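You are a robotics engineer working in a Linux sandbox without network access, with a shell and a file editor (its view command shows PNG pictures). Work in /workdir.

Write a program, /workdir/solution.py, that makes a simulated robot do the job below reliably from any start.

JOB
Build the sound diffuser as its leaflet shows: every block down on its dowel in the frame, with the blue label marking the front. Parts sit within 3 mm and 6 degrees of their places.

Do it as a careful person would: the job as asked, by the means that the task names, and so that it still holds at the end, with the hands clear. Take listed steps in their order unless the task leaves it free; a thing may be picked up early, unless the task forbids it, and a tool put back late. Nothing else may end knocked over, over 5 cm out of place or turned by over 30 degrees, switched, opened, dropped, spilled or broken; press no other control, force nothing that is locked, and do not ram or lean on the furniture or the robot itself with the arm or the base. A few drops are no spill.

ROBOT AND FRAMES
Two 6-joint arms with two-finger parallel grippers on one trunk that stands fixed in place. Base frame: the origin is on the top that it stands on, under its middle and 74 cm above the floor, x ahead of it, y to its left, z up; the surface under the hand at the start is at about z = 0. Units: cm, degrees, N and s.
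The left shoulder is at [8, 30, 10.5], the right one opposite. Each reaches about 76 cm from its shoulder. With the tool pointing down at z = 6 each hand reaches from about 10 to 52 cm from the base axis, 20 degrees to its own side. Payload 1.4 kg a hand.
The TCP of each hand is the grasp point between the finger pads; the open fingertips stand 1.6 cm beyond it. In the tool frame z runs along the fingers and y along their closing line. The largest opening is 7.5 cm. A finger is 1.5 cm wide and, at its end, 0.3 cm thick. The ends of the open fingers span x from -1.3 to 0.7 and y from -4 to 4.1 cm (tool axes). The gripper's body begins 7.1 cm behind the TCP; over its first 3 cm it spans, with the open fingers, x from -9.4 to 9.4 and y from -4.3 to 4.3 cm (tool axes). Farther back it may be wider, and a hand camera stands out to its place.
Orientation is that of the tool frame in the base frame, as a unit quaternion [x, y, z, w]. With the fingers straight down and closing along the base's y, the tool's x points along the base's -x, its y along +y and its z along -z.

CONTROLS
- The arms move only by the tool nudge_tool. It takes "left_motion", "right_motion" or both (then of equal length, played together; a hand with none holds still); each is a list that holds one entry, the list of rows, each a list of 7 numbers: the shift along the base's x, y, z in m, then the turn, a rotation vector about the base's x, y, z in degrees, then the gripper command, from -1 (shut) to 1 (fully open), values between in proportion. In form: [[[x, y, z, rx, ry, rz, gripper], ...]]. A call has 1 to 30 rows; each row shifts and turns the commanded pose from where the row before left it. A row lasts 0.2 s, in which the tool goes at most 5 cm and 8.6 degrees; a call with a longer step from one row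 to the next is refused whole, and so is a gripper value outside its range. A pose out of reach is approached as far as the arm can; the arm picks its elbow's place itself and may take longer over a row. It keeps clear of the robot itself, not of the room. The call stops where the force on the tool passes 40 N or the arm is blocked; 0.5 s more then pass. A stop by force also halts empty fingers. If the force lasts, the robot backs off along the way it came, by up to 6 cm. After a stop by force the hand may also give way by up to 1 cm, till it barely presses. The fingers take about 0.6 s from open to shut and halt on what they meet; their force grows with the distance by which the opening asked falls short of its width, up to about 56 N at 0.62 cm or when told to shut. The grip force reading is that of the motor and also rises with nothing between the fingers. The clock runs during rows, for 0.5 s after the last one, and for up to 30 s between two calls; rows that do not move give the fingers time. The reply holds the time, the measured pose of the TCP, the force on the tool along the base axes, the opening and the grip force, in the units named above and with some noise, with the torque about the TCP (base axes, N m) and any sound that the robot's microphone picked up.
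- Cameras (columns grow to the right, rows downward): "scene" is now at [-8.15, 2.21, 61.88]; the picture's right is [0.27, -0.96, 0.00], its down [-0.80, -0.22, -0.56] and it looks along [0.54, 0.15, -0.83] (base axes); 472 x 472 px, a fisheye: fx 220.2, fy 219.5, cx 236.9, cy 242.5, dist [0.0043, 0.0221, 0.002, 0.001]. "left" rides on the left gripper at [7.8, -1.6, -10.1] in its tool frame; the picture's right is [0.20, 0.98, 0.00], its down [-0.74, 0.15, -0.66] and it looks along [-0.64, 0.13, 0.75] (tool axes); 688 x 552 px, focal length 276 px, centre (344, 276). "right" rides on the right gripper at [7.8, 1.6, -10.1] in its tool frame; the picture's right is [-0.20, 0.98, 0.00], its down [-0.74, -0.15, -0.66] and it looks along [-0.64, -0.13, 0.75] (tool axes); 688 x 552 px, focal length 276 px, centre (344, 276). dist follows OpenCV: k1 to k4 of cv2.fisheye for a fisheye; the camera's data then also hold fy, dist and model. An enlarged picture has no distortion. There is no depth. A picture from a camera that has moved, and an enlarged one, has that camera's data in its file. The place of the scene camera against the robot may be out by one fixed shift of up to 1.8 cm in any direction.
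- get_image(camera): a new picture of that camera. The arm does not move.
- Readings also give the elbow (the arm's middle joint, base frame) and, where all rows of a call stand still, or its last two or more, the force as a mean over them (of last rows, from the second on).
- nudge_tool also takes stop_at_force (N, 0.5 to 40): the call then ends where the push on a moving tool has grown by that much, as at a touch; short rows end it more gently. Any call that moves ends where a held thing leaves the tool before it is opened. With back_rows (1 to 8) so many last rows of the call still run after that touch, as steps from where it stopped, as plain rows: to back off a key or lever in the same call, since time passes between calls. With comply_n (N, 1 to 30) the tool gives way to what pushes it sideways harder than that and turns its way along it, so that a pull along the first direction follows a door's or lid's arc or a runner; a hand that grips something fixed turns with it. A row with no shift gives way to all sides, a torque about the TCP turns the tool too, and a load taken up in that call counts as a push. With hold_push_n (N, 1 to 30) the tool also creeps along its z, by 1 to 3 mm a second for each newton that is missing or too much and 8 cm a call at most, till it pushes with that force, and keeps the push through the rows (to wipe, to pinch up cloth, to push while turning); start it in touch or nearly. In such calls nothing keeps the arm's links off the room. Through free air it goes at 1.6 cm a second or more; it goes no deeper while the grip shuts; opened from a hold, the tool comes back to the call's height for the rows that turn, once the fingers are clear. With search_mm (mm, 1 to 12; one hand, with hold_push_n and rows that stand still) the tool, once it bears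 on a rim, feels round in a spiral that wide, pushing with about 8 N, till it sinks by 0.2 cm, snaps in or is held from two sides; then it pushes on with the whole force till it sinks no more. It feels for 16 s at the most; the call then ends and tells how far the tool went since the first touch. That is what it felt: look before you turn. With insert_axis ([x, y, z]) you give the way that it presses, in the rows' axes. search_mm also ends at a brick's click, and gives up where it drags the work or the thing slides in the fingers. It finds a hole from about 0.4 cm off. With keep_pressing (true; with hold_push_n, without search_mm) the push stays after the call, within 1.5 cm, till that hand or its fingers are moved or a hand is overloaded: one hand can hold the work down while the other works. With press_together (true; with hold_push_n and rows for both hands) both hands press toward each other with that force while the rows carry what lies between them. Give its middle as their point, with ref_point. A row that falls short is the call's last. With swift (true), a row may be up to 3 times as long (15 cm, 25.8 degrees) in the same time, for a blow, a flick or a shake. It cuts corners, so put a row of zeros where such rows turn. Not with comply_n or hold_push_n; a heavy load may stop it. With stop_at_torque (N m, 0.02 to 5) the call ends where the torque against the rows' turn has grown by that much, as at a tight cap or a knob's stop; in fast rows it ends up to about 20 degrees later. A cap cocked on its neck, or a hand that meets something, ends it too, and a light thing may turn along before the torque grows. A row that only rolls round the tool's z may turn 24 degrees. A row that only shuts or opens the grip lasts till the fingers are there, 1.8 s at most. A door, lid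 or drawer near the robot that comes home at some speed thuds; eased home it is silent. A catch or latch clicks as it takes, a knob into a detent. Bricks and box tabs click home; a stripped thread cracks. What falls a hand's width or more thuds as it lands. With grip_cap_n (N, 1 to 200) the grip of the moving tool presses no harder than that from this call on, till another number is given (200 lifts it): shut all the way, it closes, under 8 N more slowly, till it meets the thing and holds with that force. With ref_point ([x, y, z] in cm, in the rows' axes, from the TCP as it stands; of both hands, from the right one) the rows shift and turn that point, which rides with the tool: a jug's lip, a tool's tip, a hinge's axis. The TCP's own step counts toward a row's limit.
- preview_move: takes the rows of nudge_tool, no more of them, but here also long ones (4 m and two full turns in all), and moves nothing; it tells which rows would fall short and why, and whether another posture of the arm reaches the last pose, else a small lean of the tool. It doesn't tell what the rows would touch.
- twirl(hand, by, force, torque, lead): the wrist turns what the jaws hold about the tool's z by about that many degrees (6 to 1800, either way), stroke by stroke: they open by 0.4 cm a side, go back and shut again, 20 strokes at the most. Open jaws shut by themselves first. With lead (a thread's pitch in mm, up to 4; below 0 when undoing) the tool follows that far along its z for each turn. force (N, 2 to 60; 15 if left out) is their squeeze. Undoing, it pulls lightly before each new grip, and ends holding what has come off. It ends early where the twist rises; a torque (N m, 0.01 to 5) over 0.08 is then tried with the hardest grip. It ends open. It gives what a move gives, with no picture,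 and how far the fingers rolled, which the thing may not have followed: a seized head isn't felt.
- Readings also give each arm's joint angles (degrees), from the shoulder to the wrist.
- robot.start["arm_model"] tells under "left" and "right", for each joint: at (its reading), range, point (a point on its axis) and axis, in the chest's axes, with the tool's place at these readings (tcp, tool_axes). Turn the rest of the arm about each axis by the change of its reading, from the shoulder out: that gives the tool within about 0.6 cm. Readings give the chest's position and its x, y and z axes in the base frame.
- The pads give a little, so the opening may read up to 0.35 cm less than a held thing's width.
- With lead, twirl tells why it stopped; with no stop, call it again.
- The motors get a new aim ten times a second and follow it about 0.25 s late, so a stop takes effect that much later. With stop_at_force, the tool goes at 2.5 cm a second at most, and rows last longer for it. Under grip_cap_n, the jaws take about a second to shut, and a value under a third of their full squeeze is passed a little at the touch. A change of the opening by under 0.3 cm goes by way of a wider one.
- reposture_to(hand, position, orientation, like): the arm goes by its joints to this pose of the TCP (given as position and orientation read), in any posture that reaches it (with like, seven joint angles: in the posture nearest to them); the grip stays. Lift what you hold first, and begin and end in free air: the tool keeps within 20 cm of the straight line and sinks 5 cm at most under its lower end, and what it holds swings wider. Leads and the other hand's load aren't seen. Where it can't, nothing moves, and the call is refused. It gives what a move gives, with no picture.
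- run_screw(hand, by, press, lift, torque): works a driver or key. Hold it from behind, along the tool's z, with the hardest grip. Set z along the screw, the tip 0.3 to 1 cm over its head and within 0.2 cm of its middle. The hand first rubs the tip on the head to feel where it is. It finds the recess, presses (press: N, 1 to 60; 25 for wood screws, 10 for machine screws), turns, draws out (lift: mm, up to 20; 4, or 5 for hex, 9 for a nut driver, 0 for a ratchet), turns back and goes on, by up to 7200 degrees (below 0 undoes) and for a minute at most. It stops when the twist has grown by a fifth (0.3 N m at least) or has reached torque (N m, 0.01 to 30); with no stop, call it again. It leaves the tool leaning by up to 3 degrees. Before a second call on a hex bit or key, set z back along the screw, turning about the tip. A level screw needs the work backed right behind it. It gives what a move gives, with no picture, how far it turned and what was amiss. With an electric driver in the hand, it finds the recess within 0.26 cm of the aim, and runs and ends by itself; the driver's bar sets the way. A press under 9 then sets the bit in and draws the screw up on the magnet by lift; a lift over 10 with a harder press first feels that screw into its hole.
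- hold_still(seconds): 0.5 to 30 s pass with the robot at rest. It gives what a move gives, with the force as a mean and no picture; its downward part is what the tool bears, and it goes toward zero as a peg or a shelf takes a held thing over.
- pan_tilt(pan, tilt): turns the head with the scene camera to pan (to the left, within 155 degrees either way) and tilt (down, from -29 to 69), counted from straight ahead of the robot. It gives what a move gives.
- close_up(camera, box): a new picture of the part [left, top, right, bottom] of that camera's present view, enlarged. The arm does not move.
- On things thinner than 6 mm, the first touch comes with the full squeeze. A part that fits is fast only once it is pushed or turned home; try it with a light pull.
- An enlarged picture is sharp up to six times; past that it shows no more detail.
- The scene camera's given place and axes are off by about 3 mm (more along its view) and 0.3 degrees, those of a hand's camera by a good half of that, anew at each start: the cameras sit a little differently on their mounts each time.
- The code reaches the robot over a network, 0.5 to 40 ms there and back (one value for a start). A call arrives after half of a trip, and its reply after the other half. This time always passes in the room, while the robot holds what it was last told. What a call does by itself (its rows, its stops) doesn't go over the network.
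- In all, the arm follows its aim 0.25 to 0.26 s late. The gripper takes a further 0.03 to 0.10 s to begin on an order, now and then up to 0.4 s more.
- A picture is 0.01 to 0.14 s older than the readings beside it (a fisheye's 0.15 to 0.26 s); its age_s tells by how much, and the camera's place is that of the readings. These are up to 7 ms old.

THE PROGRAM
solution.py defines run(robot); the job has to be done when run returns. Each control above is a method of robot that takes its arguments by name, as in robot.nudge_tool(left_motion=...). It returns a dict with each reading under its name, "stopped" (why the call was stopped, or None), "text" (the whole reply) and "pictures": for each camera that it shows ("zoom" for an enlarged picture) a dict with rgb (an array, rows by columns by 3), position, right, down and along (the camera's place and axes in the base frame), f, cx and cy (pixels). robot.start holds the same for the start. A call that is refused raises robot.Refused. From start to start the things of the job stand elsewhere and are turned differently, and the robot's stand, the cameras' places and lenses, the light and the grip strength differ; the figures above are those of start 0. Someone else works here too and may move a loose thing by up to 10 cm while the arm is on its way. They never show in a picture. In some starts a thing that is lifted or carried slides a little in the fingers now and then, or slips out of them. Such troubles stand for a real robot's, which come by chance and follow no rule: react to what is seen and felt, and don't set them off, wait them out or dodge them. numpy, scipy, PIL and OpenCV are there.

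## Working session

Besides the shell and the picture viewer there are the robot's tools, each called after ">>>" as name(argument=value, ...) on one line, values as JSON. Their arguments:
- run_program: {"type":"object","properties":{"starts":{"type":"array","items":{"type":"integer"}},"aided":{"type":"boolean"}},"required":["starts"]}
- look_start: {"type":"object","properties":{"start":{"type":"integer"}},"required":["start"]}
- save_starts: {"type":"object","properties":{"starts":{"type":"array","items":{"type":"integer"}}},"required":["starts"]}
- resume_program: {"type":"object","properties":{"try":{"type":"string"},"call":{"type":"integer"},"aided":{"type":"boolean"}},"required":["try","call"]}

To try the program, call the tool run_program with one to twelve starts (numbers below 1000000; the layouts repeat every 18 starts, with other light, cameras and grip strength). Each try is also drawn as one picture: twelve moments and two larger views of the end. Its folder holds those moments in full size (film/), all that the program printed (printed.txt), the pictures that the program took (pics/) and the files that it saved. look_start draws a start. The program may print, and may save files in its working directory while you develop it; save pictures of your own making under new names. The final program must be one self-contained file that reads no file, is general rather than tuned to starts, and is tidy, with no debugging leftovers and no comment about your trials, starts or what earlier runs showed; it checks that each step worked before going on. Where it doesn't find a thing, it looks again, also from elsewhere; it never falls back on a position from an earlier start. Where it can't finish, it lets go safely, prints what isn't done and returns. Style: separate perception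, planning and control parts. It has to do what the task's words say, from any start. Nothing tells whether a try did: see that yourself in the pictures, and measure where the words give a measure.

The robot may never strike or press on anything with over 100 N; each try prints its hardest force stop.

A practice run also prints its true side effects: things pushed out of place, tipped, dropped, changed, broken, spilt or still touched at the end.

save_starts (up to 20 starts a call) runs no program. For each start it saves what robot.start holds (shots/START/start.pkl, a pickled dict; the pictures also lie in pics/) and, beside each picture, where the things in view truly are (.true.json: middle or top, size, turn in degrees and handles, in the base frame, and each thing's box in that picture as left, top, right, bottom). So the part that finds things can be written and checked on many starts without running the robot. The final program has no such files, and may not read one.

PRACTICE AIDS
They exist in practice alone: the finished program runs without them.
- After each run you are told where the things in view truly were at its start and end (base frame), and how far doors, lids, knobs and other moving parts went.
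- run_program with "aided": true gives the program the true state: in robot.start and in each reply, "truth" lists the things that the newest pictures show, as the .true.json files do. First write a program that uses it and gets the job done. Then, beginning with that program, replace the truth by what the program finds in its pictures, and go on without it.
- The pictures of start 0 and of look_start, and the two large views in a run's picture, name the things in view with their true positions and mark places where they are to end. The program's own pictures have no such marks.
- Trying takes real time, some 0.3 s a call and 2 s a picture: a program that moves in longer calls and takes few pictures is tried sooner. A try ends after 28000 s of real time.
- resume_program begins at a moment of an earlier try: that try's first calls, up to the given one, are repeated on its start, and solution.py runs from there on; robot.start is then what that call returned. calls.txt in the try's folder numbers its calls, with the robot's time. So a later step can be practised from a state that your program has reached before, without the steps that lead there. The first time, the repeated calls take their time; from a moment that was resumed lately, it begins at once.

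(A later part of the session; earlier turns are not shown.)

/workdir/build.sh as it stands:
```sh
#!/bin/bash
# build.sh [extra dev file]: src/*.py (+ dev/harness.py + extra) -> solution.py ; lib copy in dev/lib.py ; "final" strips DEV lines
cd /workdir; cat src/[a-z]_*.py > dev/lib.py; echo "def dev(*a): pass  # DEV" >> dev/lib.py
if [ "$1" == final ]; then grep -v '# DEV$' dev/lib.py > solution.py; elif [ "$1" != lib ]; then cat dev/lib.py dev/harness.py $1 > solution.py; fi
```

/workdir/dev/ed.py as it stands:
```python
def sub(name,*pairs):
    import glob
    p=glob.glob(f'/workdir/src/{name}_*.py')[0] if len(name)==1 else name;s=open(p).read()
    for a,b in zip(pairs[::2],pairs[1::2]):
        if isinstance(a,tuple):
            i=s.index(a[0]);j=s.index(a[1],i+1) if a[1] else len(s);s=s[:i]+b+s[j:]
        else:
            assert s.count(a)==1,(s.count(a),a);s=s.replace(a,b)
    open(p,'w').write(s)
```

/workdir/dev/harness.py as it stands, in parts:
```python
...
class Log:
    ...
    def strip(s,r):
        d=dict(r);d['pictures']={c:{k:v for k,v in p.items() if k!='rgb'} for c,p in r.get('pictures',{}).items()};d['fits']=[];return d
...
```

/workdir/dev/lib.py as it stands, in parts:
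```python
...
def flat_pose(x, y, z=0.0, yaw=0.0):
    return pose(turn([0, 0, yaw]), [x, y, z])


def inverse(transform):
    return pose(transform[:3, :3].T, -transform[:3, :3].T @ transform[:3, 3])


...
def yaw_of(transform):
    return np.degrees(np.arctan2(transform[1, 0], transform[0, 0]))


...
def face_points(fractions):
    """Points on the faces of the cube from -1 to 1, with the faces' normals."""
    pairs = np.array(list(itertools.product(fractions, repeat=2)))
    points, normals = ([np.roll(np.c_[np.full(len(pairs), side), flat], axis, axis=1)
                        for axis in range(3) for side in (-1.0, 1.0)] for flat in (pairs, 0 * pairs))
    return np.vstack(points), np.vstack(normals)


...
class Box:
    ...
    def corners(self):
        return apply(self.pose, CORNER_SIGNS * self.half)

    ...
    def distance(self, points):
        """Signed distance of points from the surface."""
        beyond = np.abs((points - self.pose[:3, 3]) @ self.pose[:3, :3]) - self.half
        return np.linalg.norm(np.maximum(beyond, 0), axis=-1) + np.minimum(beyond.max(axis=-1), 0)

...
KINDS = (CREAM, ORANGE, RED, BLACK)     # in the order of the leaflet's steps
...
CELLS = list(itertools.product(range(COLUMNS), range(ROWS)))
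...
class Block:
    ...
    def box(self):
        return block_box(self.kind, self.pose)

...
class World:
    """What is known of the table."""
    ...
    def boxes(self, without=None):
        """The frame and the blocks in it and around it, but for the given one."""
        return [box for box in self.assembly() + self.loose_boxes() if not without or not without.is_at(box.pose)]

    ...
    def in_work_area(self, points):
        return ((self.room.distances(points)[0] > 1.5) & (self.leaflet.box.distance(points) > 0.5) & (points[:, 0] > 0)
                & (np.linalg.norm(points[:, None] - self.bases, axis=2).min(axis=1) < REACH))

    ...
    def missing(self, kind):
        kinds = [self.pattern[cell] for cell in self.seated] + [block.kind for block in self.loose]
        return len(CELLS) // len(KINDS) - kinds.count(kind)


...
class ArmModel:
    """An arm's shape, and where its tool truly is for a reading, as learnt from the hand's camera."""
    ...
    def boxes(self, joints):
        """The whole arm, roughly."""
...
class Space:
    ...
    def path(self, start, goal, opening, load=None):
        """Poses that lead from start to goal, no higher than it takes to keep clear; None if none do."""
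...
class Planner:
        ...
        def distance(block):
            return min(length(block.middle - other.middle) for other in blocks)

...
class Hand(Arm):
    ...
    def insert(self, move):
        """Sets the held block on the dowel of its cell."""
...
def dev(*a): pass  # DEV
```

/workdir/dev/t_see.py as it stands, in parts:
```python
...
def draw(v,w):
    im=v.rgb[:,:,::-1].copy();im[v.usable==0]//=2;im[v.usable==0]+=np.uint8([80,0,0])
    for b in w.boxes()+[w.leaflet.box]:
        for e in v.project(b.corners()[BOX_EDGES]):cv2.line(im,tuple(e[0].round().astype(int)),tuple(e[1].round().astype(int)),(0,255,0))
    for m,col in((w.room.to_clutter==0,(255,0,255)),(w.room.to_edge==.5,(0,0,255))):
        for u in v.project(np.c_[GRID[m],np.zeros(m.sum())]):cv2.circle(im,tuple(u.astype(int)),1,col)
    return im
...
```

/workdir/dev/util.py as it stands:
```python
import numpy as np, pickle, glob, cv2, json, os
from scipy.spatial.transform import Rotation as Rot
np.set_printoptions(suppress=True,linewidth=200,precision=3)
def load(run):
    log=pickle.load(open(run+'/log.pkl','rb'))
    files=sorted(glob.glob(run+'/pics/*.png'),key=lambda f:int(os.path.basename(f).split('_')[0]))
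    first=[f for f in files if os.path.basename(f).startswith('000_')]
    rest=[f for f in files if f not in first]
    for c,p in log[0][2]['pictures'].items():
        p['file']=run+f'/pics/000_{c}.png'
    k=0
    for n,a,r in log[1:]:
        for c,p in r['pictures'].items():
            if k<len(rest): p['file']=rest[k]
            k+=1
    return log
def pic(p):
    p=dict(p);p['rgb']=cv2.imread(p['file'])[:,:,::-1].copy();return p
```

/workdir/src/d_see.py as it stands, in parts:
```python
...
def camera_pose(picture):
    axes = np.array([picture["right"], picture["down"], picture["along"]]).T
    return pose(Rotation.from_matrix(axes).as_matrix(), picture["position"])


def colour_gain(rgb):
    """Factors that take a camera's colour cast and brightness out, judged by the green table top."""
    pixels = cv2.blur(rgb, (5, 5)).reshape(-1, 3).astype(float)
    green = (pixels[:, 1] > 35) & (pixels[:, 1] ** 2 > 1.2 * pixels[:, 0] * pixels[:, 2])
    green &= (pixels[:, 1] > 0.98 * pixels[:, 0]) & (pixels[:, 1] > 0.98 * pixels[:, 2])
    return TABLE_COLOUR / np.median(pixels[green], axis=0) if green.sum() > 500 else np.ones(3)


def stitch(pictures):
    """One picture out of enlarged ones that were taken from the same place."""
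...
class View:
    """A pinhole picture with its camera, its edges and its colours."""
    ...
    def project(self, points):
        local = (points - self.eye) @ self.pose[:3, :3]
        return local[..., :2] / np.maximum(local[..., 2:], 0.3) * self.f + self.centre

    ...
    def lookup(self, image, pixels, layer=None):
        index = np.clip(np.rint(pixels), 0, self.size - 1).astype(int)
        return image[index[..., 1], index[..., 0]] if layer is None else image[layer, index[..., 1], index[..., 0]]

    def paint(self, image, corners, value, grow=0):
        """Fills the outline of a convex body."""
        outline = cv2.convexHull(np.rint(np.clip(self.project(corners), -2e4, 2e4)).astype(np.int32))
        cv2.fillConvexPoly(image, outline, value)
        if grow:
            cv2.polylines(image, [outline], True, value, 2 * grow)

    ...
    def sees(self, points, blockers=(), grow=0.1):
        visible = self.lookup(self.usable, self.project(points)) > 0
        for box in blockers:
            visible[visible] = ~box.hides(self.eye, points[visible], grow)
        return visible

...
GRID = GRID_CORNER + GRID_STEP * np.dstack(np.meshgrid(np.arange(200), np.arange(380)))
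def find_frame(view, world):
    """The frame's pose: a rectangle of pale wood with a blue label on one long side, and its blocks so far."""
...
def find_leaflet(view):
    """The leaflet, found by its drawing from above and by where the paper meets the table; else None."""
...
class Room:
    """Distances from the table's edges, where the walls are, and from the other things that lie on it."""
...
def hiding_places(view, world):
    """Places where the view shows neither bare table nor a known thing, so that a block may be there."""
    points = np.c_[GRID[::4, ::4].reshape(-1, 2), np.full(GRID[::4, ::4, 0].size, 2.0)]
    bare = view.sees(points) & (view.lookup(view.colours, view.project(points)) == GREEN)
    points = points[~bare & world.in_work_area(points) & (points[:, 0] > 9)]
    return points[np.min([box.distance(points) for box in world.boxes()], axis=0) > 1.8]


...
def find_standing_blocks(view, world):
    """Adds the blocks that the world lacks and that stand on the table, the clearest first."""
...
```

View /workdir/v/a.png

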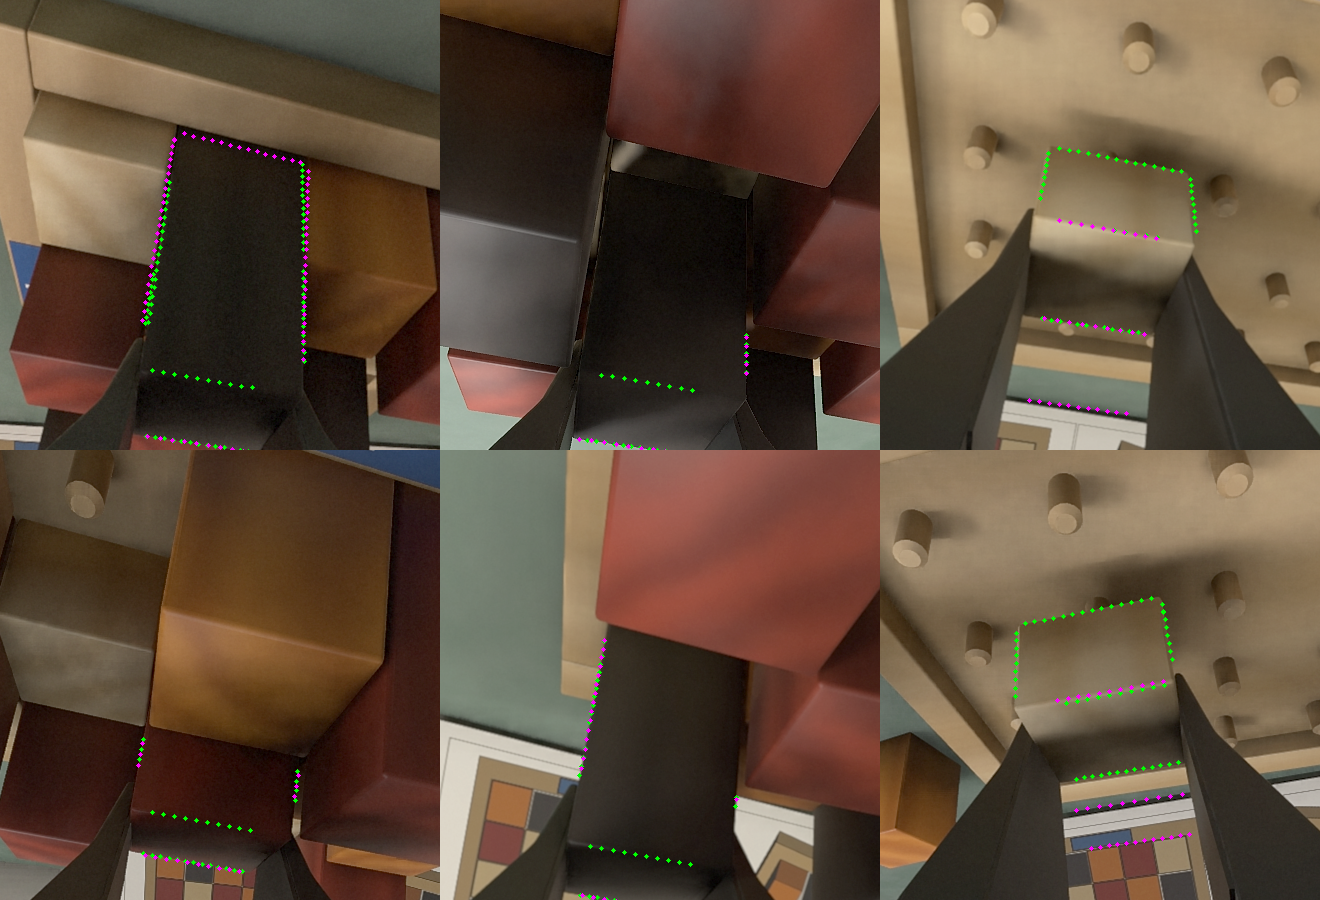

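```bash
cd /workdir; awk '$1>=828 && $1<=862' runs/015_start1/dev.txt | grep -v 'so far.: .[12], the hardest at 4. N.}$' | cut -c1-200; echo; awk '$1>=200 && $1<=222 || $1>=338&&$1<=362' runs/015_start7/dev.txt | cut -c1-200;  echo; grep -E 'STEP|aim|SETB' runs/015_start12/dev.txt | head -8;  grep -E 'STEP' runs/015_start12/dev.txt | awk '{print $4,$5,$6,$7,$8}' | uniq -c | head -30; grep -E '^22[1-4]' runs/015_start14/dev.txt
```

```text
828     sink [ 0.5 -0.8  0.1] [ 0.2  -0.04 -0.59]
830   held 0.98 [ 0.04 -0.02 -0.05  0.07  0.08 -0.11]
830   frame 0.74 541 [ 0.   -0.02  0.04  0.21 -0.    0.18]
830   FOOT [-0.08  0.04  2.53 -0.07 -0.05  0.4 ] [ 2.71 -1.7   0.15]
831     sink [ 3.1 -1.7  0.5] [ 0.15 -0.19 -0.36]
832     sink [ 2.  -1.1  0.3] [ 0.15 -0.08 -0.4 ]
833     sink [ 1.  -0.8  0.5] [ 0.16 -0.03 -0.44]
834     sink [0.5 0.  0.8] [ 0.14 -0.06 -0.49]
835     sink [ 1.1 -0.6  0.4] [ 0.17 -0.02 -0.49]
836     sink [ 2.8 -1.5  6.4] [ 0.15 -0.07 -0.61]
838   held 1.0 [ 0.   -0.01 -0.    0.16  0.01 -0.12]
838   frame 0.7 479 [-0.01  0.02 -0.03  0.09  0.08  0.03]
838   FOOT [ 0.06  0.14  1.21  0.31 -0.46  0.31] [-2.   0.4 -0.1]
842 frame 0.86 [-0.  0. -0.]
842 seat (1, 3) 0.53 [0.01 0.77]
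842 seat (2, 0) 0.55 [-0.02  0.46]
843 STEP Move left black [ 9.36 -7.47  4.38] 0 (1, 2) cost 3.9 tilt 15 z 8.1
843 SETBACK the left arm has no free way
846 frame 0.86 [-0.   -0.    0.01]
846 seat (1, 3) 0.53 [0.01 0.82]
846 seat (2, 0) 0.55 [-0.02  0.41]
847 STEP Move left black [ 9.36 -7.47  4.38] 0 (4, 3) cost 4.0 tilt 20 z 8.0
850 aim 0.86 [ 0.05 -0.53  0.09  0.04  0.25  0.67]
850 hole 3 0.0 None
855 at 0.8 [-0.14  0.02  0.1   0.08  0.03 -0.11] [-0.14  0.08  0.07 -0.12  0.23  0.1 ]
857 ODD {'stopped': 'stopped in row 2 (left hand): the force on the tool passed its limit at 40 N (the readings are from after the stop); the commanded pose is now the measured one', 'stops so far': '
857 closed 3.7
860   held 0.86 [ 0.02 -0.03 -0.04  0.72 -0.28 -0.47] 0.89 [ 0.03 -0.04 -0.06  1.11 -0.48 -0.32]
860   frame 0.84 760 [ 0.15  0.07  0.19 -0.02 -0.21 -0.  ]
860   FOOT [ 0.12 -0.46  9.17 -0.91 -0.46 -0.58] [ 3.67 -3.21  1.21]
862   held 0.99 [ 0.03 -0.01 -0.06  0.47  0.02  0.28]
862   frame 0.65 492 [ 0.02  0.08 -0.02  0.06 -0.06  0.11]
862   FOOT [ 0.17  0.07  8.7  -0.15 -0.44 -0.48] [ 3.2  -2.95  1.73]

200 STEP Move left cream [12.62 36.59  1.41] 0 None cost 4.9 tilt 32 z 2.0
203 aim 0.86 [-0.17 -0.35  0.06  0.03  0.05  0.26]
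203 hole 0 -0.2 None
207 at 0.88 [-0.04  0.08  0.08  0.01  0.06  0.29] [ 0.1   0.13 -0.03  0.21 -0.21  0.36]
209 closed 3.67
210 SETBACK the left arm has no free way
211 STEP Move left cream [12.73 36.59  4.05] 1 None cost 1.7 tilt 31 z 4.5
213   held 1.0 [-0.07 -0.08  0.02  0.02  0.   -0.18]
215     sink [-0.3 -1.1  0.7] [0.16 0.23 0.08]
216     sink [0.3 0.  1.2] [0.11 0.22 0.1 ]
217     sink [0.3 0.  2.5] [ 0.16  0.19 -0.04]
218     sink [ 0.6 -2.1  5.2] [ 0.27  0.02 -0.25]
219     sink [ 0.1 -0.3  6.4] [ 0.35 -0.15 -0.48]
220     sink [-0.2 -1.2  8.9] [ 0.43 -0.26 -0.72]
338 frame 0.83 [0.01 0.01 0.01]
340 STEP Move left orange [35.71 22.62  2.39] 0 (0, 2) cost 1.9 tilt 15 z 4.6
342 aim 0.0 [ 0.27  0.32  0.12  0.03 -0.46 -0.04]
342 SETBACK the block is not where it was
347 frame 0.84 [ 0. -0.  0.]
355 STEP Move left orange [40.62 20.72  2.38] 0 (0, 2) cost 2.4 tilt 25 z 4.0
357 aim 0.91 [-0.07  0.23 -0.07  0.49  0.16  1.58]
357 hole 1 -0.1 None
361 at 0.89 [-0.04  0.01  0.04 -0.09 -0.04  0.12] [ 0.01  0.11 -0.01  0.14  0.05  0.36]
362 closed 3.67

61 STEP Move right cream [ 33.26 -27.22   1.4 ] 0 (3, 1) cost 3.1 tilt 20 z 2.6
63 aim 0.0 [ 0.39  0.34  0.55 -0.16  0.38 -0.96]
63 SETBACK the block is not where it was
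91 STEP Move right cream [42.67  2.63  3.35] 40 None cost 2.7 tilt 16 z 4.4
94 aim 0.09 [-0.75  0.17 -0.32  0.53 -4.51  0.11]
94 SETBACK the block is not where it was
108 STEP Move left cream [33.69 12.6   4.5 ] 54 None cost 3.8 tilt 8 z 5.9
110 aim 0.36 [ 0.21  0.57 -0.03 -0.07 -1.16 -0.76]
      1 right cream [ 33.26 -27.22
      1 right cream [42.67 2.63 3.35]
      1 left cream [33.69 12.6 4.5
      1 left cream [33.77 12.61 4.39]
      1 right cream [ 19.09 -18.73
      1 left cream [40.69 0.04 3.86]
      1 left cream [40.71 0.03 3.73]
      1 left cream [44.84 0.16 4.58]
      1 right cream [40.68 0.03 3.69]
      1 left cream [40.71 0.03 3.72]
      1 right cream [40.63 0.02 3.77]
      1 left cream [40.34 0.02 3.6
      1 left cream [40.7 0.03 3.75]
      1 left cream [45.4 -0.3 5.24]
      1 left cream [35.36 36.72 1.4
      1 right cream [ 41.17 -20.44
      1 right cream [ 33.9 -32.53
      1 left cream [38.94 0.02 4.03]
      1 left cream [40.49 0.06 4.68]
      1 left cream [40.32 -0.42 4.72]
      1 right cream [39.5 0.07 4.51]
      1 right cream [38.88 0.01 4.09]
      1 left cream [40.47 0.06 4.7
      1 right cream [39.69 0.08 4.18]
      1 left cream [38.2 -0.01 3.94]
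      1 right black [40.27 -7.68 4.37]
      1 right orange [49.97 -7.47 2.38]
      1 right orange [ 41.46 -14.22
      1 left orange [29.45 -8.42 2.36]
      1 left cream [41.41 3.88 2.6
221 STEP Move left cream [ 12.82 -17.78   1.39] 0 None cost 9.5 tilt 16 z 2.9
224 aim 0.34 [-0.19 -0.64  0.5  -0.17  0.27  0.24]
224 SETBACK the block is not where it was
```

```bash
cd /workdir; cat > /tmp/a.py <<'E'
import sys;sys.path.insert(0,'dev')
from t_see import *
ims=[]
for run,i in (('015_start14',224),('015_start1',855),('015_start12',63),('015_start12',66)):
    log=load('runs/'+run)
    while not log[i][2]['pictures']:i+=1
    ims.append(cv2.resize(cv2.imread(list(log[i][2]['pictures'].values())[0]['file']),(688,552)))
cv2.imwrite('v/a.png',np.vstack([np.hstack(ims[:2]),np.hstack(ims[2:])]))
log=load('runs/015_start1')
for i in range(850,860):print(i,log[i][0],log[i][2].get('left_wrist_force'),log[i][2].get('left_position'),log[i][2].get('left_opening'),log[i][2].get('left_joint angles'))
E
python3 /tmp/a.py;  grep -E 'STEP|search|lost' runs/015_start12/dev.txt | grep -v 'hand search 1' | cut -c1-100 | sed -n 1,70p | awk 'NR<22||NR>36'
```

```text
850 close_up None None None None
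851 nudge_tool [-0.4, 0.8, 1.9] [9.15, -7.92, 11.47] 5.0 [84.6, 13.3, 0.0, 92.3, 52.9, 85.9, -9.3]
852 nudge_tool [-0.4, 0.2, 2.1] [9.13, -7.94, 8.86] 5.0 [84.6, 13.7, 0.0, 97.6, 47.0, 85.9, -9.3]
853 nudge_tool [-0.1, -0.4, 1.4] [9.02, -8.01, 8.36] 5.0 [84.7, 14.1, 0.0, 98.4, 46.0, 85.9, -9.3]
854 nudge_tool [0.7, 1.0, 1.5] [9.0, -8.1, 8.25] 5.0 [84.8, 14.3, 0.0, 98.4, 45.8, 85.9, -9.3]
855 close_up None None None None
856 nudge_tool [-0.5, -0.5, 1.4] [8.95, -8.1, 8.24] 5.0 [84.8, 14.2, 0.0, 98.4, 45.8, 85.9, -9.3]
857 nudge_tool [0.6, 0.7, 0.5] [9.07, -8.08, 8.28] 3.7 [84.7, 14.2, 0.0, 98.3, 45.9, 86.1, -9.3]
858 nudge_tool [0.1, 0.8, -2.6] [9.09, -8.16, 11.07] 3.7 [84.7, 13.8, 0.0, 92.5, 52.1, 86.1, -9.3]
859 nudge_tool [3.9, -3.8, 1.2] [37.93, 2.15, 17.4] 3.7 [41.9, 29.1, 0.0, 56.1, 77.7, 100.3, 33.7]
61 STEP Move right cream [ 33.26 -27.22   1.4 ] 0 (3, 1) cost 3.1 tilt 20 z 2.6
90 hand search 0
91 STEP Move right cream [42.67  2.63  3.35] 40 None cost 2.7 tilt 16 z 4.4
108 STEP Move left cream [33.69 12.6   4.5 ] 54 None cost 3.8 tilt 8 z 5.9
122 STEP Move left cream [33.77 12.61  4.39] 53 None cost 6.5 tilt 16 z 6.0
146 hand search 0
148 STEP Move right cream [ 19.09 -18.73   1.4 ] 0 (3, 1) cost 3.1 tilt 20 z 2.6
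188 lost 0 [14.93 34.95  1.38] 0.19
194 STEP Move left cream [40.69  0.04  3.86] 4 None cost 2.5 tilt 16 z 4.5
210 STEP Move left cream [40.71  0.03  3.73] 4 None cost 3.0 tilt 40 z 5.1
225 STEP Move left cream [44.84  0.16  4.58] 34 None cost 1.9 tilt 24 z 5.7
241 STEP Move right cream [40.68  0.03  3.69] 4 None cost 4.1 tilt 8 z 4.4
258 STEP Move left cream [40.71  0.03  3.72] 4 None cost 5.6 tilt 16 z 4.4
274 STEP Move right cream [40.63  0.02  3.77] 4 None cost 5.7 tilt 32 z 5.2
291 STEP Move left cream [40.34  0.02  3.6 ] 40 None cost 3.5 tilt 40 z 4.8
307 STEP Move left cream [40.7   0.03  3.75] 4 None cost 6.0 tilt 40 z 5.2
322 STEP Move left cream [45.4  -0.3   5.24] 93 None cost 7.6 tilt 62 z 6.6
355 STEP Move left cream [35.36 36.72  1.4 ] 0 (1, 3) cost 3.6 tilt 20 z 2.9
388 STEP Move right cream [ 41.17 -20.44   1.39] 0 (4, 2) cost 3.7 tilt 25 z 2.5
431 STEP Move right cream [ 33.9  -32.53   1.39] 0 (2, 2) cost 7.0 tilt 35 z 2.8
475 STEP Move left cream [38.94  0.02  4.03] 11 None cost 2.5 tilt 19 z 5.5
838 hand search 0
839 STEP Move left cream [14.29  6.21  1.39] 0 (3, 1) cost 2.9 tilt 20 z 2.6
877 lost 0 [14.57 35.29  1.38] 0.21
896 hand search 0
897 STEP Move left cream [44.2   7.55  6.84] 53 None cost 1.6 tilt 60 z 7.9
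911 STEP Move right cream [39.38  0.12  4.57] 38 None cost 11.5 tilt 16 z 6.7
921 STEP Move right cream [39.43 -0.31  5.35] 27 None cost 4.1 tilt 46 z 6.6
937 STEP Move right cream [37.9  -0.41  4.93] 86 None cost 5.6 tilt 55 z 6.3
957 STEP Move right cream [37.66 -0.39  5.22] 86 None cost 6.4 tilt 65 z 6.6
995 STEP Move right cream [37.35 -0.47  4.38] 87 None cost 5.6 tilt 56 z 5.3
1017 STEP Move right cream [40.58  0.18  4.31] 40 None cost 2.6 tilt 40 z 5.5
1033 STEP Move right cream [40.51 -0.41  4.49] 87 None cost 3.8 tilt 65 z 5.8
1049 STEP Move right cream [39.52  0.04  3.83] 6 None cost 6.9 tilt 56 z 4.2
1071 STEP Move left cream [38.38  0.02  3.72] 5 None cost 2.8 tilt 32 z 5.2
1085 STEP Move left cream [38.19  0.14  4.54] 41 None cost 3.4 tilt 41 z 5.7
1100 STEP Move right cream [38.11 -1.2   4.76] 41 None cost 1.9 tilt 24 z 5.6
1116 STEP Move right cream [38.25  0.07  4.5 ] 42 None cost 3.4 tilt 42 z 5.7
1132 STEP Move left cream [43.92  3.97  5.78] 44 None cost 1.4 tilt 48 z 7.1
1146 STEP Move right cream [40.15  0.06  4.24] 79 None cost 7.8 tilt 48 z 6.0
1162 STEP Move right cream [37.94  0.04  4.22] 78 None cost 9.4 tilt 24 z 5.5
1178 STEP Move left cream [37.62 -0.39  5.24] 94 None cost 6.7 tilt 59 z 6.6
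1192 STEP Move left black [22.95 -0.74  4.32] 0 None cost 1.5 tilt 8 z 8.0
1217 STEP Move left orange [24.26 10.3   2.35] 0 None cost 1.3 tilt 0 z 4.1
1243 STEP Move right red [ 52.45 -15.13   3.38] 0 None cost 2.4 tilt 32 z 6.0
1268 STEP Move left cream [41.41  3.89  2.6 ] 0 None cost 3.4 tilt 24 z 4.1
1295 STEP Move left cream [40.54  0.06  3.83] 4 None cost 3.1 tilt 9 z 4.5
1317 STEP Move left cream [37.3  -0.48  4.51] 94 None cost 5.4 tilt 56 z 6.3
1331 STEP Move right cream [37.73 -0.43  5.19] 86 None cost 7.0 tilt 50 z 6.1
1347 STEP Move right cream [37.22 -0.48  4.64] 86 None cost 6.0 tilt 34 z 5.8
1363 STEP Move right cream [37.53 -0.51  4.24] 86 None cost 8.5 tilt 56 z 5.2
1385 STEP Move left cream [37.52 -0.5   4.26] 94 None cost 8.6 tilt 56 z 6.0
1405 hand search 0
1406 STEP Move left cream [26.76  4.38  1.41] 0 (3, 1) cost 2.8 tilt 20 z 2.9
1448 lost 0 [ 64.1  -63.12   1.4 ] 0.19
```

View /workdir/v/a.png

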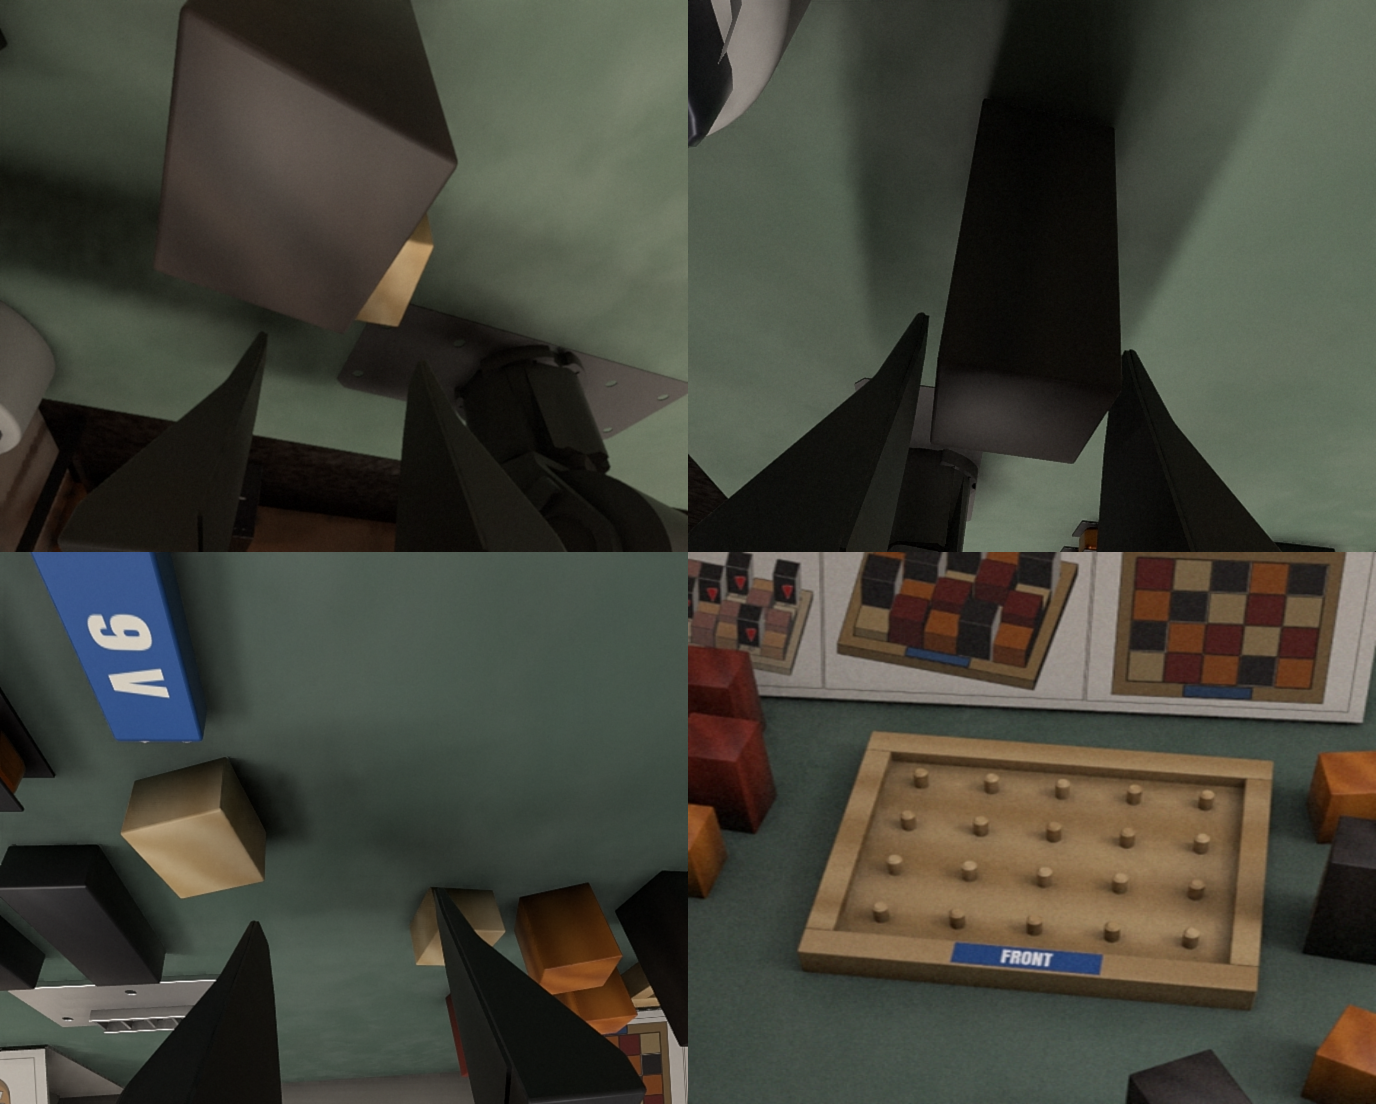

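```bash
cd /workdir; PYTHONPATH=dev python3 - <<'E'
from ed import sub
sub('d',('def hiding_places','# ---- loose blocks'),'''def hiding_places(view, world):
    """Places where a lacking block may be, since what the view would show of it there has its colour."""
    points = np.c_[GRID[::2, ::2].reshape(-1, 2), np.full(GRID[::2, ::2, 0].size, 2.0)]
    points = points[world.in_work_area(points) & (points[:, 0] > 6)]
    points = points[np.min([box.distance(points) for box in world.boxes()], axis=0) > 1.6]
    samples = (points[:, None] + face_points((-1, 1))[0] * [1.0, 1.0, 0.6]).reshape(-1, 3)
    wrong = view.sees(samples, world.boxes()) & ~np.isin(view.lookup(view.colours, view.project(samples)),
                                                         world.lacking())
    return points[wrong.reshape(len(points), -1).mean(axis=1) < 0.3]


''')
sub('b',('    def missing(self, kind):',None),'''    def missing(self, kind):
        kinds = [self.pattern[cell] for cell in self.seated] + [block.kind for block in self.loose]
        return len(CELLS) // len(KINDS) - kinds.count(kind)

    def lacking(self):
        """The kind of each block whose place isn't known."""
        return [kind for kind in KINDS for _ in range(self.missing(kind))]
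''')
E
./build.sh lib; cat > /tmp/a.py <<'E'
import sys;sys.path.insert(0,'dev')
from t_see import *
def first(run):
    log=load(run);S=log[0][2]
    k=max(i for i,e in enumerate(log[:30]) if e[0]=='pan_tilt')
    p=stitch([pic(r['pictures']['zoom']) for n,_,r in itertools.takewhile(lambda e:e[0]=='close_up',log[k+2:])][:8]);v=View(p,camera_pose(p),colour_gain(p['rgb']))
    arms=[ArmModel(S,h) for h in('left','right')];AB=sum([a.boxes(a.parked) for a in arms],[])
    w=World(np.array([a.base for a in arms]));F=find_frame(v,w);w.frame=flat_pose(*F[:2,3],0,yaw_of(F));v.pose=w.frame@inverse(F)@v.pose
    for b in AB:v.paint(v.usable,b.corners(),0)
    w.leaflet=find_leaflet(v);w.room=Room(v,w.bases,[])
    find_standing_blocks(v,w);w.room=Room(v,w.bases,w.boxes()+[w.leaflet.box])
    return v,w,arms
ims=[]
for run in ('runs/015_start12','runs/015_start7'):
    v,w,arms=first(run);P=hiding_places(v,w);print(len(P),w.lacking())
    im=draw(v,w)
    for u in v.project(P):cv2.circle(im,tuple(u.astype(int)),3,(0,255,255),-1)
    ims.append(cv2.resize(im,(1100,620),interpolation=cv2.INTER_AREA))
cv2.imwrite('v/a.png',np.vstack(ims))
E
python3 /tmp/a.py
```

```text
508 [0]
794 [0]
```

View /workdir/v/a.png

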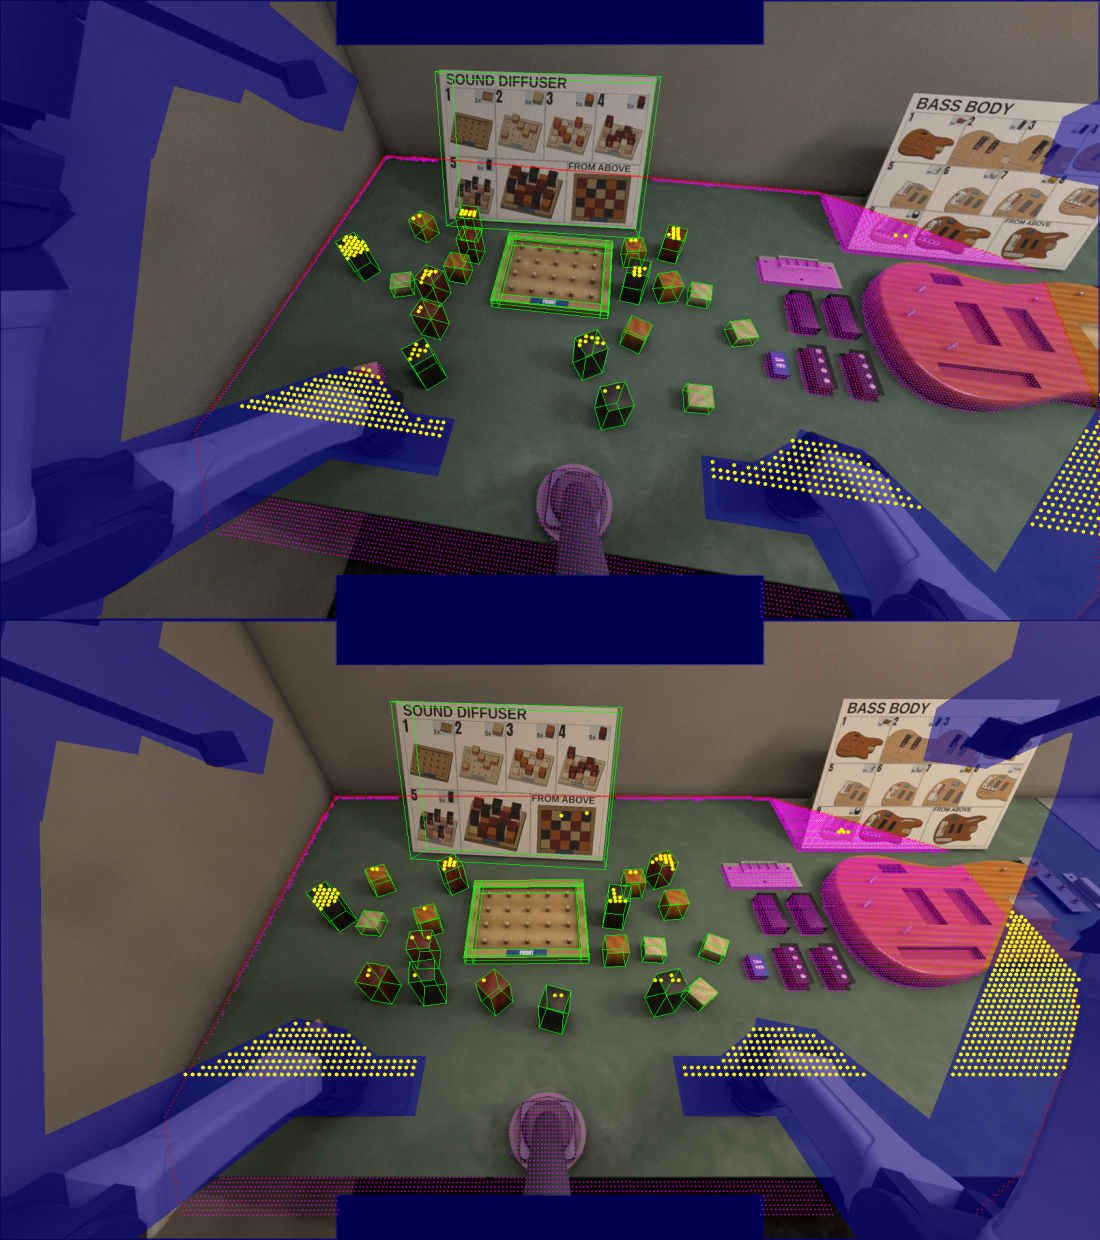

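```bash
cd /workdir; cat > /tmp/a.py <<'E'
import re,glob,numpy as np
np.set_printoptions(suppress=True,precision=2,linewidth=200)
R=[];S=[]
for r in sorted(glob.glob('runs/01[345]_*')):
    if r[-6:]=='start9' or r[-10:]=='14_start29':continue
    for l in open(r+'/dev.txt'):
        if 'FOOT' in l:
            x=[float(a) for a in re.findall(r'-?\d+\.?\d*',l)]
            if x[3]>1.8:
                R.append(x)
                if x[9]>5.5 or np.linalg.norm(x[7:10])>14:print(r,l.strip())
        if re.match(r'\d+   frame',l):S.append(float(l.split()[2]))
        if 'STUCK' in l:print(r,l.strip())
R=np.array(R);print(len(R),np.percentile(R[:,9],[50,90,99,99.9]),np.percentile(np.linalg.norm(R[:,7:9],axis=1),[50,90,99,99.9]),np.percentile(S,[0,.1,1,5,50]))
print(np.percentile(np.linalg.norm(R[R[:,3]<3.2][:,4:6],axis=1),[50,90,99,99.9]))
import sys;sys.path.insert(0,'dev')
from util import load
log=load('runs/015_start35')
for i in (781,782,783,784,785):print(log[i][0],len(log[i][1]['left_motion'][0]),log[i][2]['left_joint angles'],log[i][2]['left_position'],log[i][2]['text'][:60])
print(np.array(log[0][2]['arm_model']['left']['range']).tolist())
log=load('runs/015_start9')
for i in range(608,614):print(log[i][0],np.array(log[i][1].get('left_motion',[[[0]]])[0]).sum(axis=0),log[i][2].get('left_joint angles'),log[i][2].get('left_position'),log[i][2].get('left_wrist_force'))
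E
python3 /tmp/a.py
```

```text
runs/013_start18 689  STUCK at 4.0 [-0.04 -0.04]
runs/014_start20 543  STUCK at 2.5 [0. 0.]
runs/014_start20 587  STUCK at 6.0 [0.   0.16]
runs/014_start20 967  STUCK at 4.0 [0.04 0.16]
runs/015_start10 665  STUCK at 2.5 [0. 0.]
runs/015_start15 406  STUCK at 2.5 [0. 0.]
runs/015_start15 637  STUCK at 8.0 [0. 0.]
runs/015_start16 226  STUCK at 2.5 [0. 0.]
runs/015_start35 336  STUCK at 2.5 [0. 0.]
runs/015_start8 211  STUCK at 2.5 [0. 0.]
runs/015_start8 662  STUCK at 2.5 [0. 0.]
1852 [0.82 1.31 1.84 2.37] [2.29 4.98 6.42 6.88] [0.35 0.39 0.48 0.62 0.79]
[ 0.42  0.78  1.22 17.05]
nudge_tool 10 [46.7, 26.4, 0.0, 104.1, 90.1, 71.4, 10.8] [13.98, 12.64, 8.22] t: 1230.7
left_position: [13.98, 12.64, 8.22]
left_orientatiTraceback (most recent call last):
  File "/tmp/a.py", line 19, in <module>
    for i in (781,782,783,784,785):print(log[i][0],len(log[i][1]['left_motion'][0]),log[i][2]['left_joint angles'],log[i][2]['left_position'],log[i][2]['text'][:60])
                                                       ~~~~~~~~~^^^^^^^^^^^^^^^
KeyError: 'left_motion'
```

```bash
cd /workdir; cat > /tmp/a.py <<'E'
import sys;sys.path.insert(0,'dev')
from util import *
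log=load('runs/015_start35')
for i in (783,784,785,786):print(log[i][0],list(log[i][1]),len(log[i][1].get('left_motion',[[]])[0]),log[i][2]['left_joint angles'],log[i][2]['left_position'],log[i][2]['t'])
print(log[784][2]['text'][-500:])
print(np.array(log[0][2]['arm_model']['left']['range']).tolist())
log=load('runs/015_start9')
for i in range(608,614):print(log[i][0],np.array(log[i][1].get('left_motion',[[[0]]])[0]).sum(axis=0),log[i][2].get('left_joint angles'),log[i][2].get('left_position'),log[i][2].get('left_wrist_force'))
E
python3 /tmp/a.py; for x in "015_start10 655 680" "015_start15 398 415" "015_start8 203 220"; do set -- $x; echo $1; awk -v a=$2 -v b=$3 '$1>=a && $1<=b' runs/$1/dev.txt | grep -E 'FOOT|sink|STUCK' | cut -c1-100; done
```

```text
nudge_tool ['right_motion'] 0 [46.7, 26.3, 0.0, 104.2, 90.0, 71.3, 10.8] [13.95, 12.65, 8.23] 1233.8
nudge_tool ['left_motion'] 30 [46.7, 26.3, 0.0, 104.2, 90.0, 71.3, 10.8] [13.95, 12.65, 8.23] 1235.2
nudge_tool ['right_motion'] 0 [46.7, 26.3, 0.0, 104.2, 90.0, 71.3, 10.8] [13.95, 12.65, 8.23] 1236.3
nudge_tool ['right_motion'] 0 [46.7, 26.3, 0.0, 104.2, 90.0, 71.3, 10.8] [13.95, 12.65, 8.22] 1237.5
42, -35.35, 60.09]
right_orientation: [0.061, 0.455, -0.111, 0.881]
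right_wrist_force: [0.2, 0.3, 0.2]
right_moment: [-0.03, 0.0, -0.01]
right_opening: 7.45
right_grip_force: 0.1
right_joint angles: [-18.6, -44.8, 0.0, 93.9, 5.5, 86.9, 2.6]
right_elbow: [-9.69, -24.68, 29.18]
left joints allow a turn about the tool's z of: [0.0, 0.0]
chest position: [-0.02, 0.0, 10.49]
chest axes: [[1.0, 0.0, 0.0], [0.0, 1.0, 0.0], [0.0, 0.0, 1.0]]
head pan, tilt: [0.0, 55.0]
stops so far: 2, the hardest at 45 N
[[-148.0, 173.0], [-88.0, 118.0], [0.0, 0.0], [2.0, 175.0], [-88.0, 88.0], [2.0, 178.0], [-118.0, 118.0]]
nudge_tool [ -0.005  -0.002  -0.002   0.222   1.702   0.005 -10.   ] [35.6, 6.6, 0.0, 123.4, 2.9, 117.5, 21.0] [43.49, 10.86, 6.96] [7.8, 3.0, 22.4]
close_up [0] None None None
nudge_tool [-0.005 -0.001 -0.002  0.     0.     0.    -9.   ] [36.2, 6.0, 0.0, 124.4, 2.3, 118.1, 21.1] [43.12, 10.83, 6.94] [6.8, 2.7, 24.5]
nudge_tool [  0.     0.     0.07   0.     0.     0.   -14.  ] [36.6, 2.0, 0.0, 115.1, 32.2, 111.4, 24.0] [37.58, 12.04, 8.8] [2.6, -1.3, -3.1]
nudge_tool [0] [36.6, 2.0, 0.0, 115.1, 32.2, 111.4, 24.0] [37.57, 12.05, 8.82] [2.2, -1.0, -2.2]
nudge_tool [ -0.056   0.193  -0.006 -34.771  -4.132 -44.678 -23.   ] [-30.8, -4.0, 0.0, 127.3, 60.7, 35.6, -87.9] [30.79, 31.99, 7.8] [0.1, 0.8, -0.3]
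015_start10
655     sink [ 1.4  1.2 -0.2] [0.13 0.23 0.01]
656     sink [3.4 3.8 0.8] [0.16 0.29 0.1 ]
657     sink [3.4 3.6 1.4] [0.14 0.29 0.12]
659   FOOT [ 0.04 -0.09  2.59  0.19 -0.14  0.19] [-0.74 -0.32 -1.42]
660     sink [0.5 1.2 1.4] [0.09 0.37 0.11]
661     sink [0.8 1.  1.3] [ 0.01  0.32 -0.07]
662     sink [ 1.   1.1 -0.2] [ 0.02  0.33 -0.11]
663     sink [0.4 1.7 7.9] [ 0.02  0.31 -0.32]
665   FOOT [ 0.12 -0.53  2.6  -0.78 -0.56 -0.01] [-3.8 -5.3 -3. ]
665  STUCK at 2.5 [0. 0.]
667   FOOT [-0.05 -0.03  2.6   0.25 -0.    0.1 ] [1.57 1.99 0.51]
668     sink [2.3 2.9 2.1] [-0.1   0.14  0.08]
669     sink [2.3 1.2 1. ] [-0.09  0.05 -0.05]
670     sink [ 0.8 -0.4  1. ] [-0.1   0.07 -0.11]
671     sink [-0.7 -1.8  0.4] [-0.14  0.11 -0.18]
672     sink [1.3 0.7 0.6] [-0.13  0.09 -0.17]
673     sink [ 1.3 -0.5  1. ] [-0.09  0.07 -0.3 ]
674     sink [-0.6  2.3  9. ] [-0.14  0.17 -0.49]
676   FOOT [ 0.02 -0.17  1.18 -0.1  -0.12  0.18] [-3.5 -3.9 -2. ]
015_start15
399   FOOT [-0.17  0.04  3.24  0.72  0.51  0.5 ] [1.82 1.57 0.76]
401   FOOT [-0.15 -0.07  2.93  0.33  0.31  0.51] [-2.56 -2.18 -0.57]
402     sink [0.5 0.  1.1] [ 0.12  0.34 -0.1 ]
403     sink [ 0.2 -0.9  1.1] [ 0.06  0.31 -0.2 ]
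404     sink [1.2 0.5 7.1] [ 0.04  0.25 -0.26]
406   FOOT [-0.07 -0.05  2.08  0.37  0.17  0.45] [2.1 1.  1. ]
406  STUCK at 2.5 [0. 0.]
408   FOOT [-0.05 -0.06  2.94  0.19 -0.03  0.4 ] [-1.28 -1.56  0.11]
409     sink [-0.6  1.2  0.7] [ 0.03  0.29 -0.06]
410     sink [-0.1 -0.8  0.8] [ 0.02  0.31 -0.13]
411     sink [1.2 0.7 1.4] [ 0.01  0.31 -0.23]
412     sink [ 0.9 -0.4  1.7] [-0.02  0.25 -0.27]
413     sink [ 0.5 -0.3  1.5] [-0.01  0.26 -0.23]
414     sink [ 0.5  0.1 -0.1] [-0.05  0.3  -0.18]
415     sink [2.8 2.7 7.1] [-0.01  0.31 -0.27]
015_start8
204   FOOT [ 0.09  0.04  3.42  0.39 -0.18  0.39] [-0.08 -0.34  1.08]
206   FOOT [ 0.   -0.03  2.7   0.34 -0.17  0.42] [ 0.37 -0.73  0.85]
207     sink [-0.1 -0.8  1.1] [ 0.25  0.16 -0.14]
208     sink [-0.4  0.4  1.1] [ 0.19  0.19 -0.11]
209     sink [ 0.9 -2.3  7.7] [ 0.19  0.15 -0.22]
211   FOOT [-0.   -0.    2.02  0.46 -0.25  0.32] [ 0.1 -1.3 -1.4]
211  STUCK at 2.5 [0. 0.]
213   FOOT [-0.13  0.11  2.95  0.33 -0.18  0.13] [ 0.04 -0.53  1.15]
215   FOOT [-0.11 -0.03  2.77  0.25 -0.14  0.06] [0.01 0.11 0.84]
217   FOOT [ 0.02  0.02  2.82  0.32 -0.13 -0.22] [0.05 0.4  1.03]
218     sink [0.2 1.1 0.7] [ 0.14  0.08 -0.1 ]
219     sink [0.4 0.6 1.1] [ 0.13  0.07 -0.08]
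220     sink [0.2 0.9 1.5] [ 0.12  0.13 -0.12]
```

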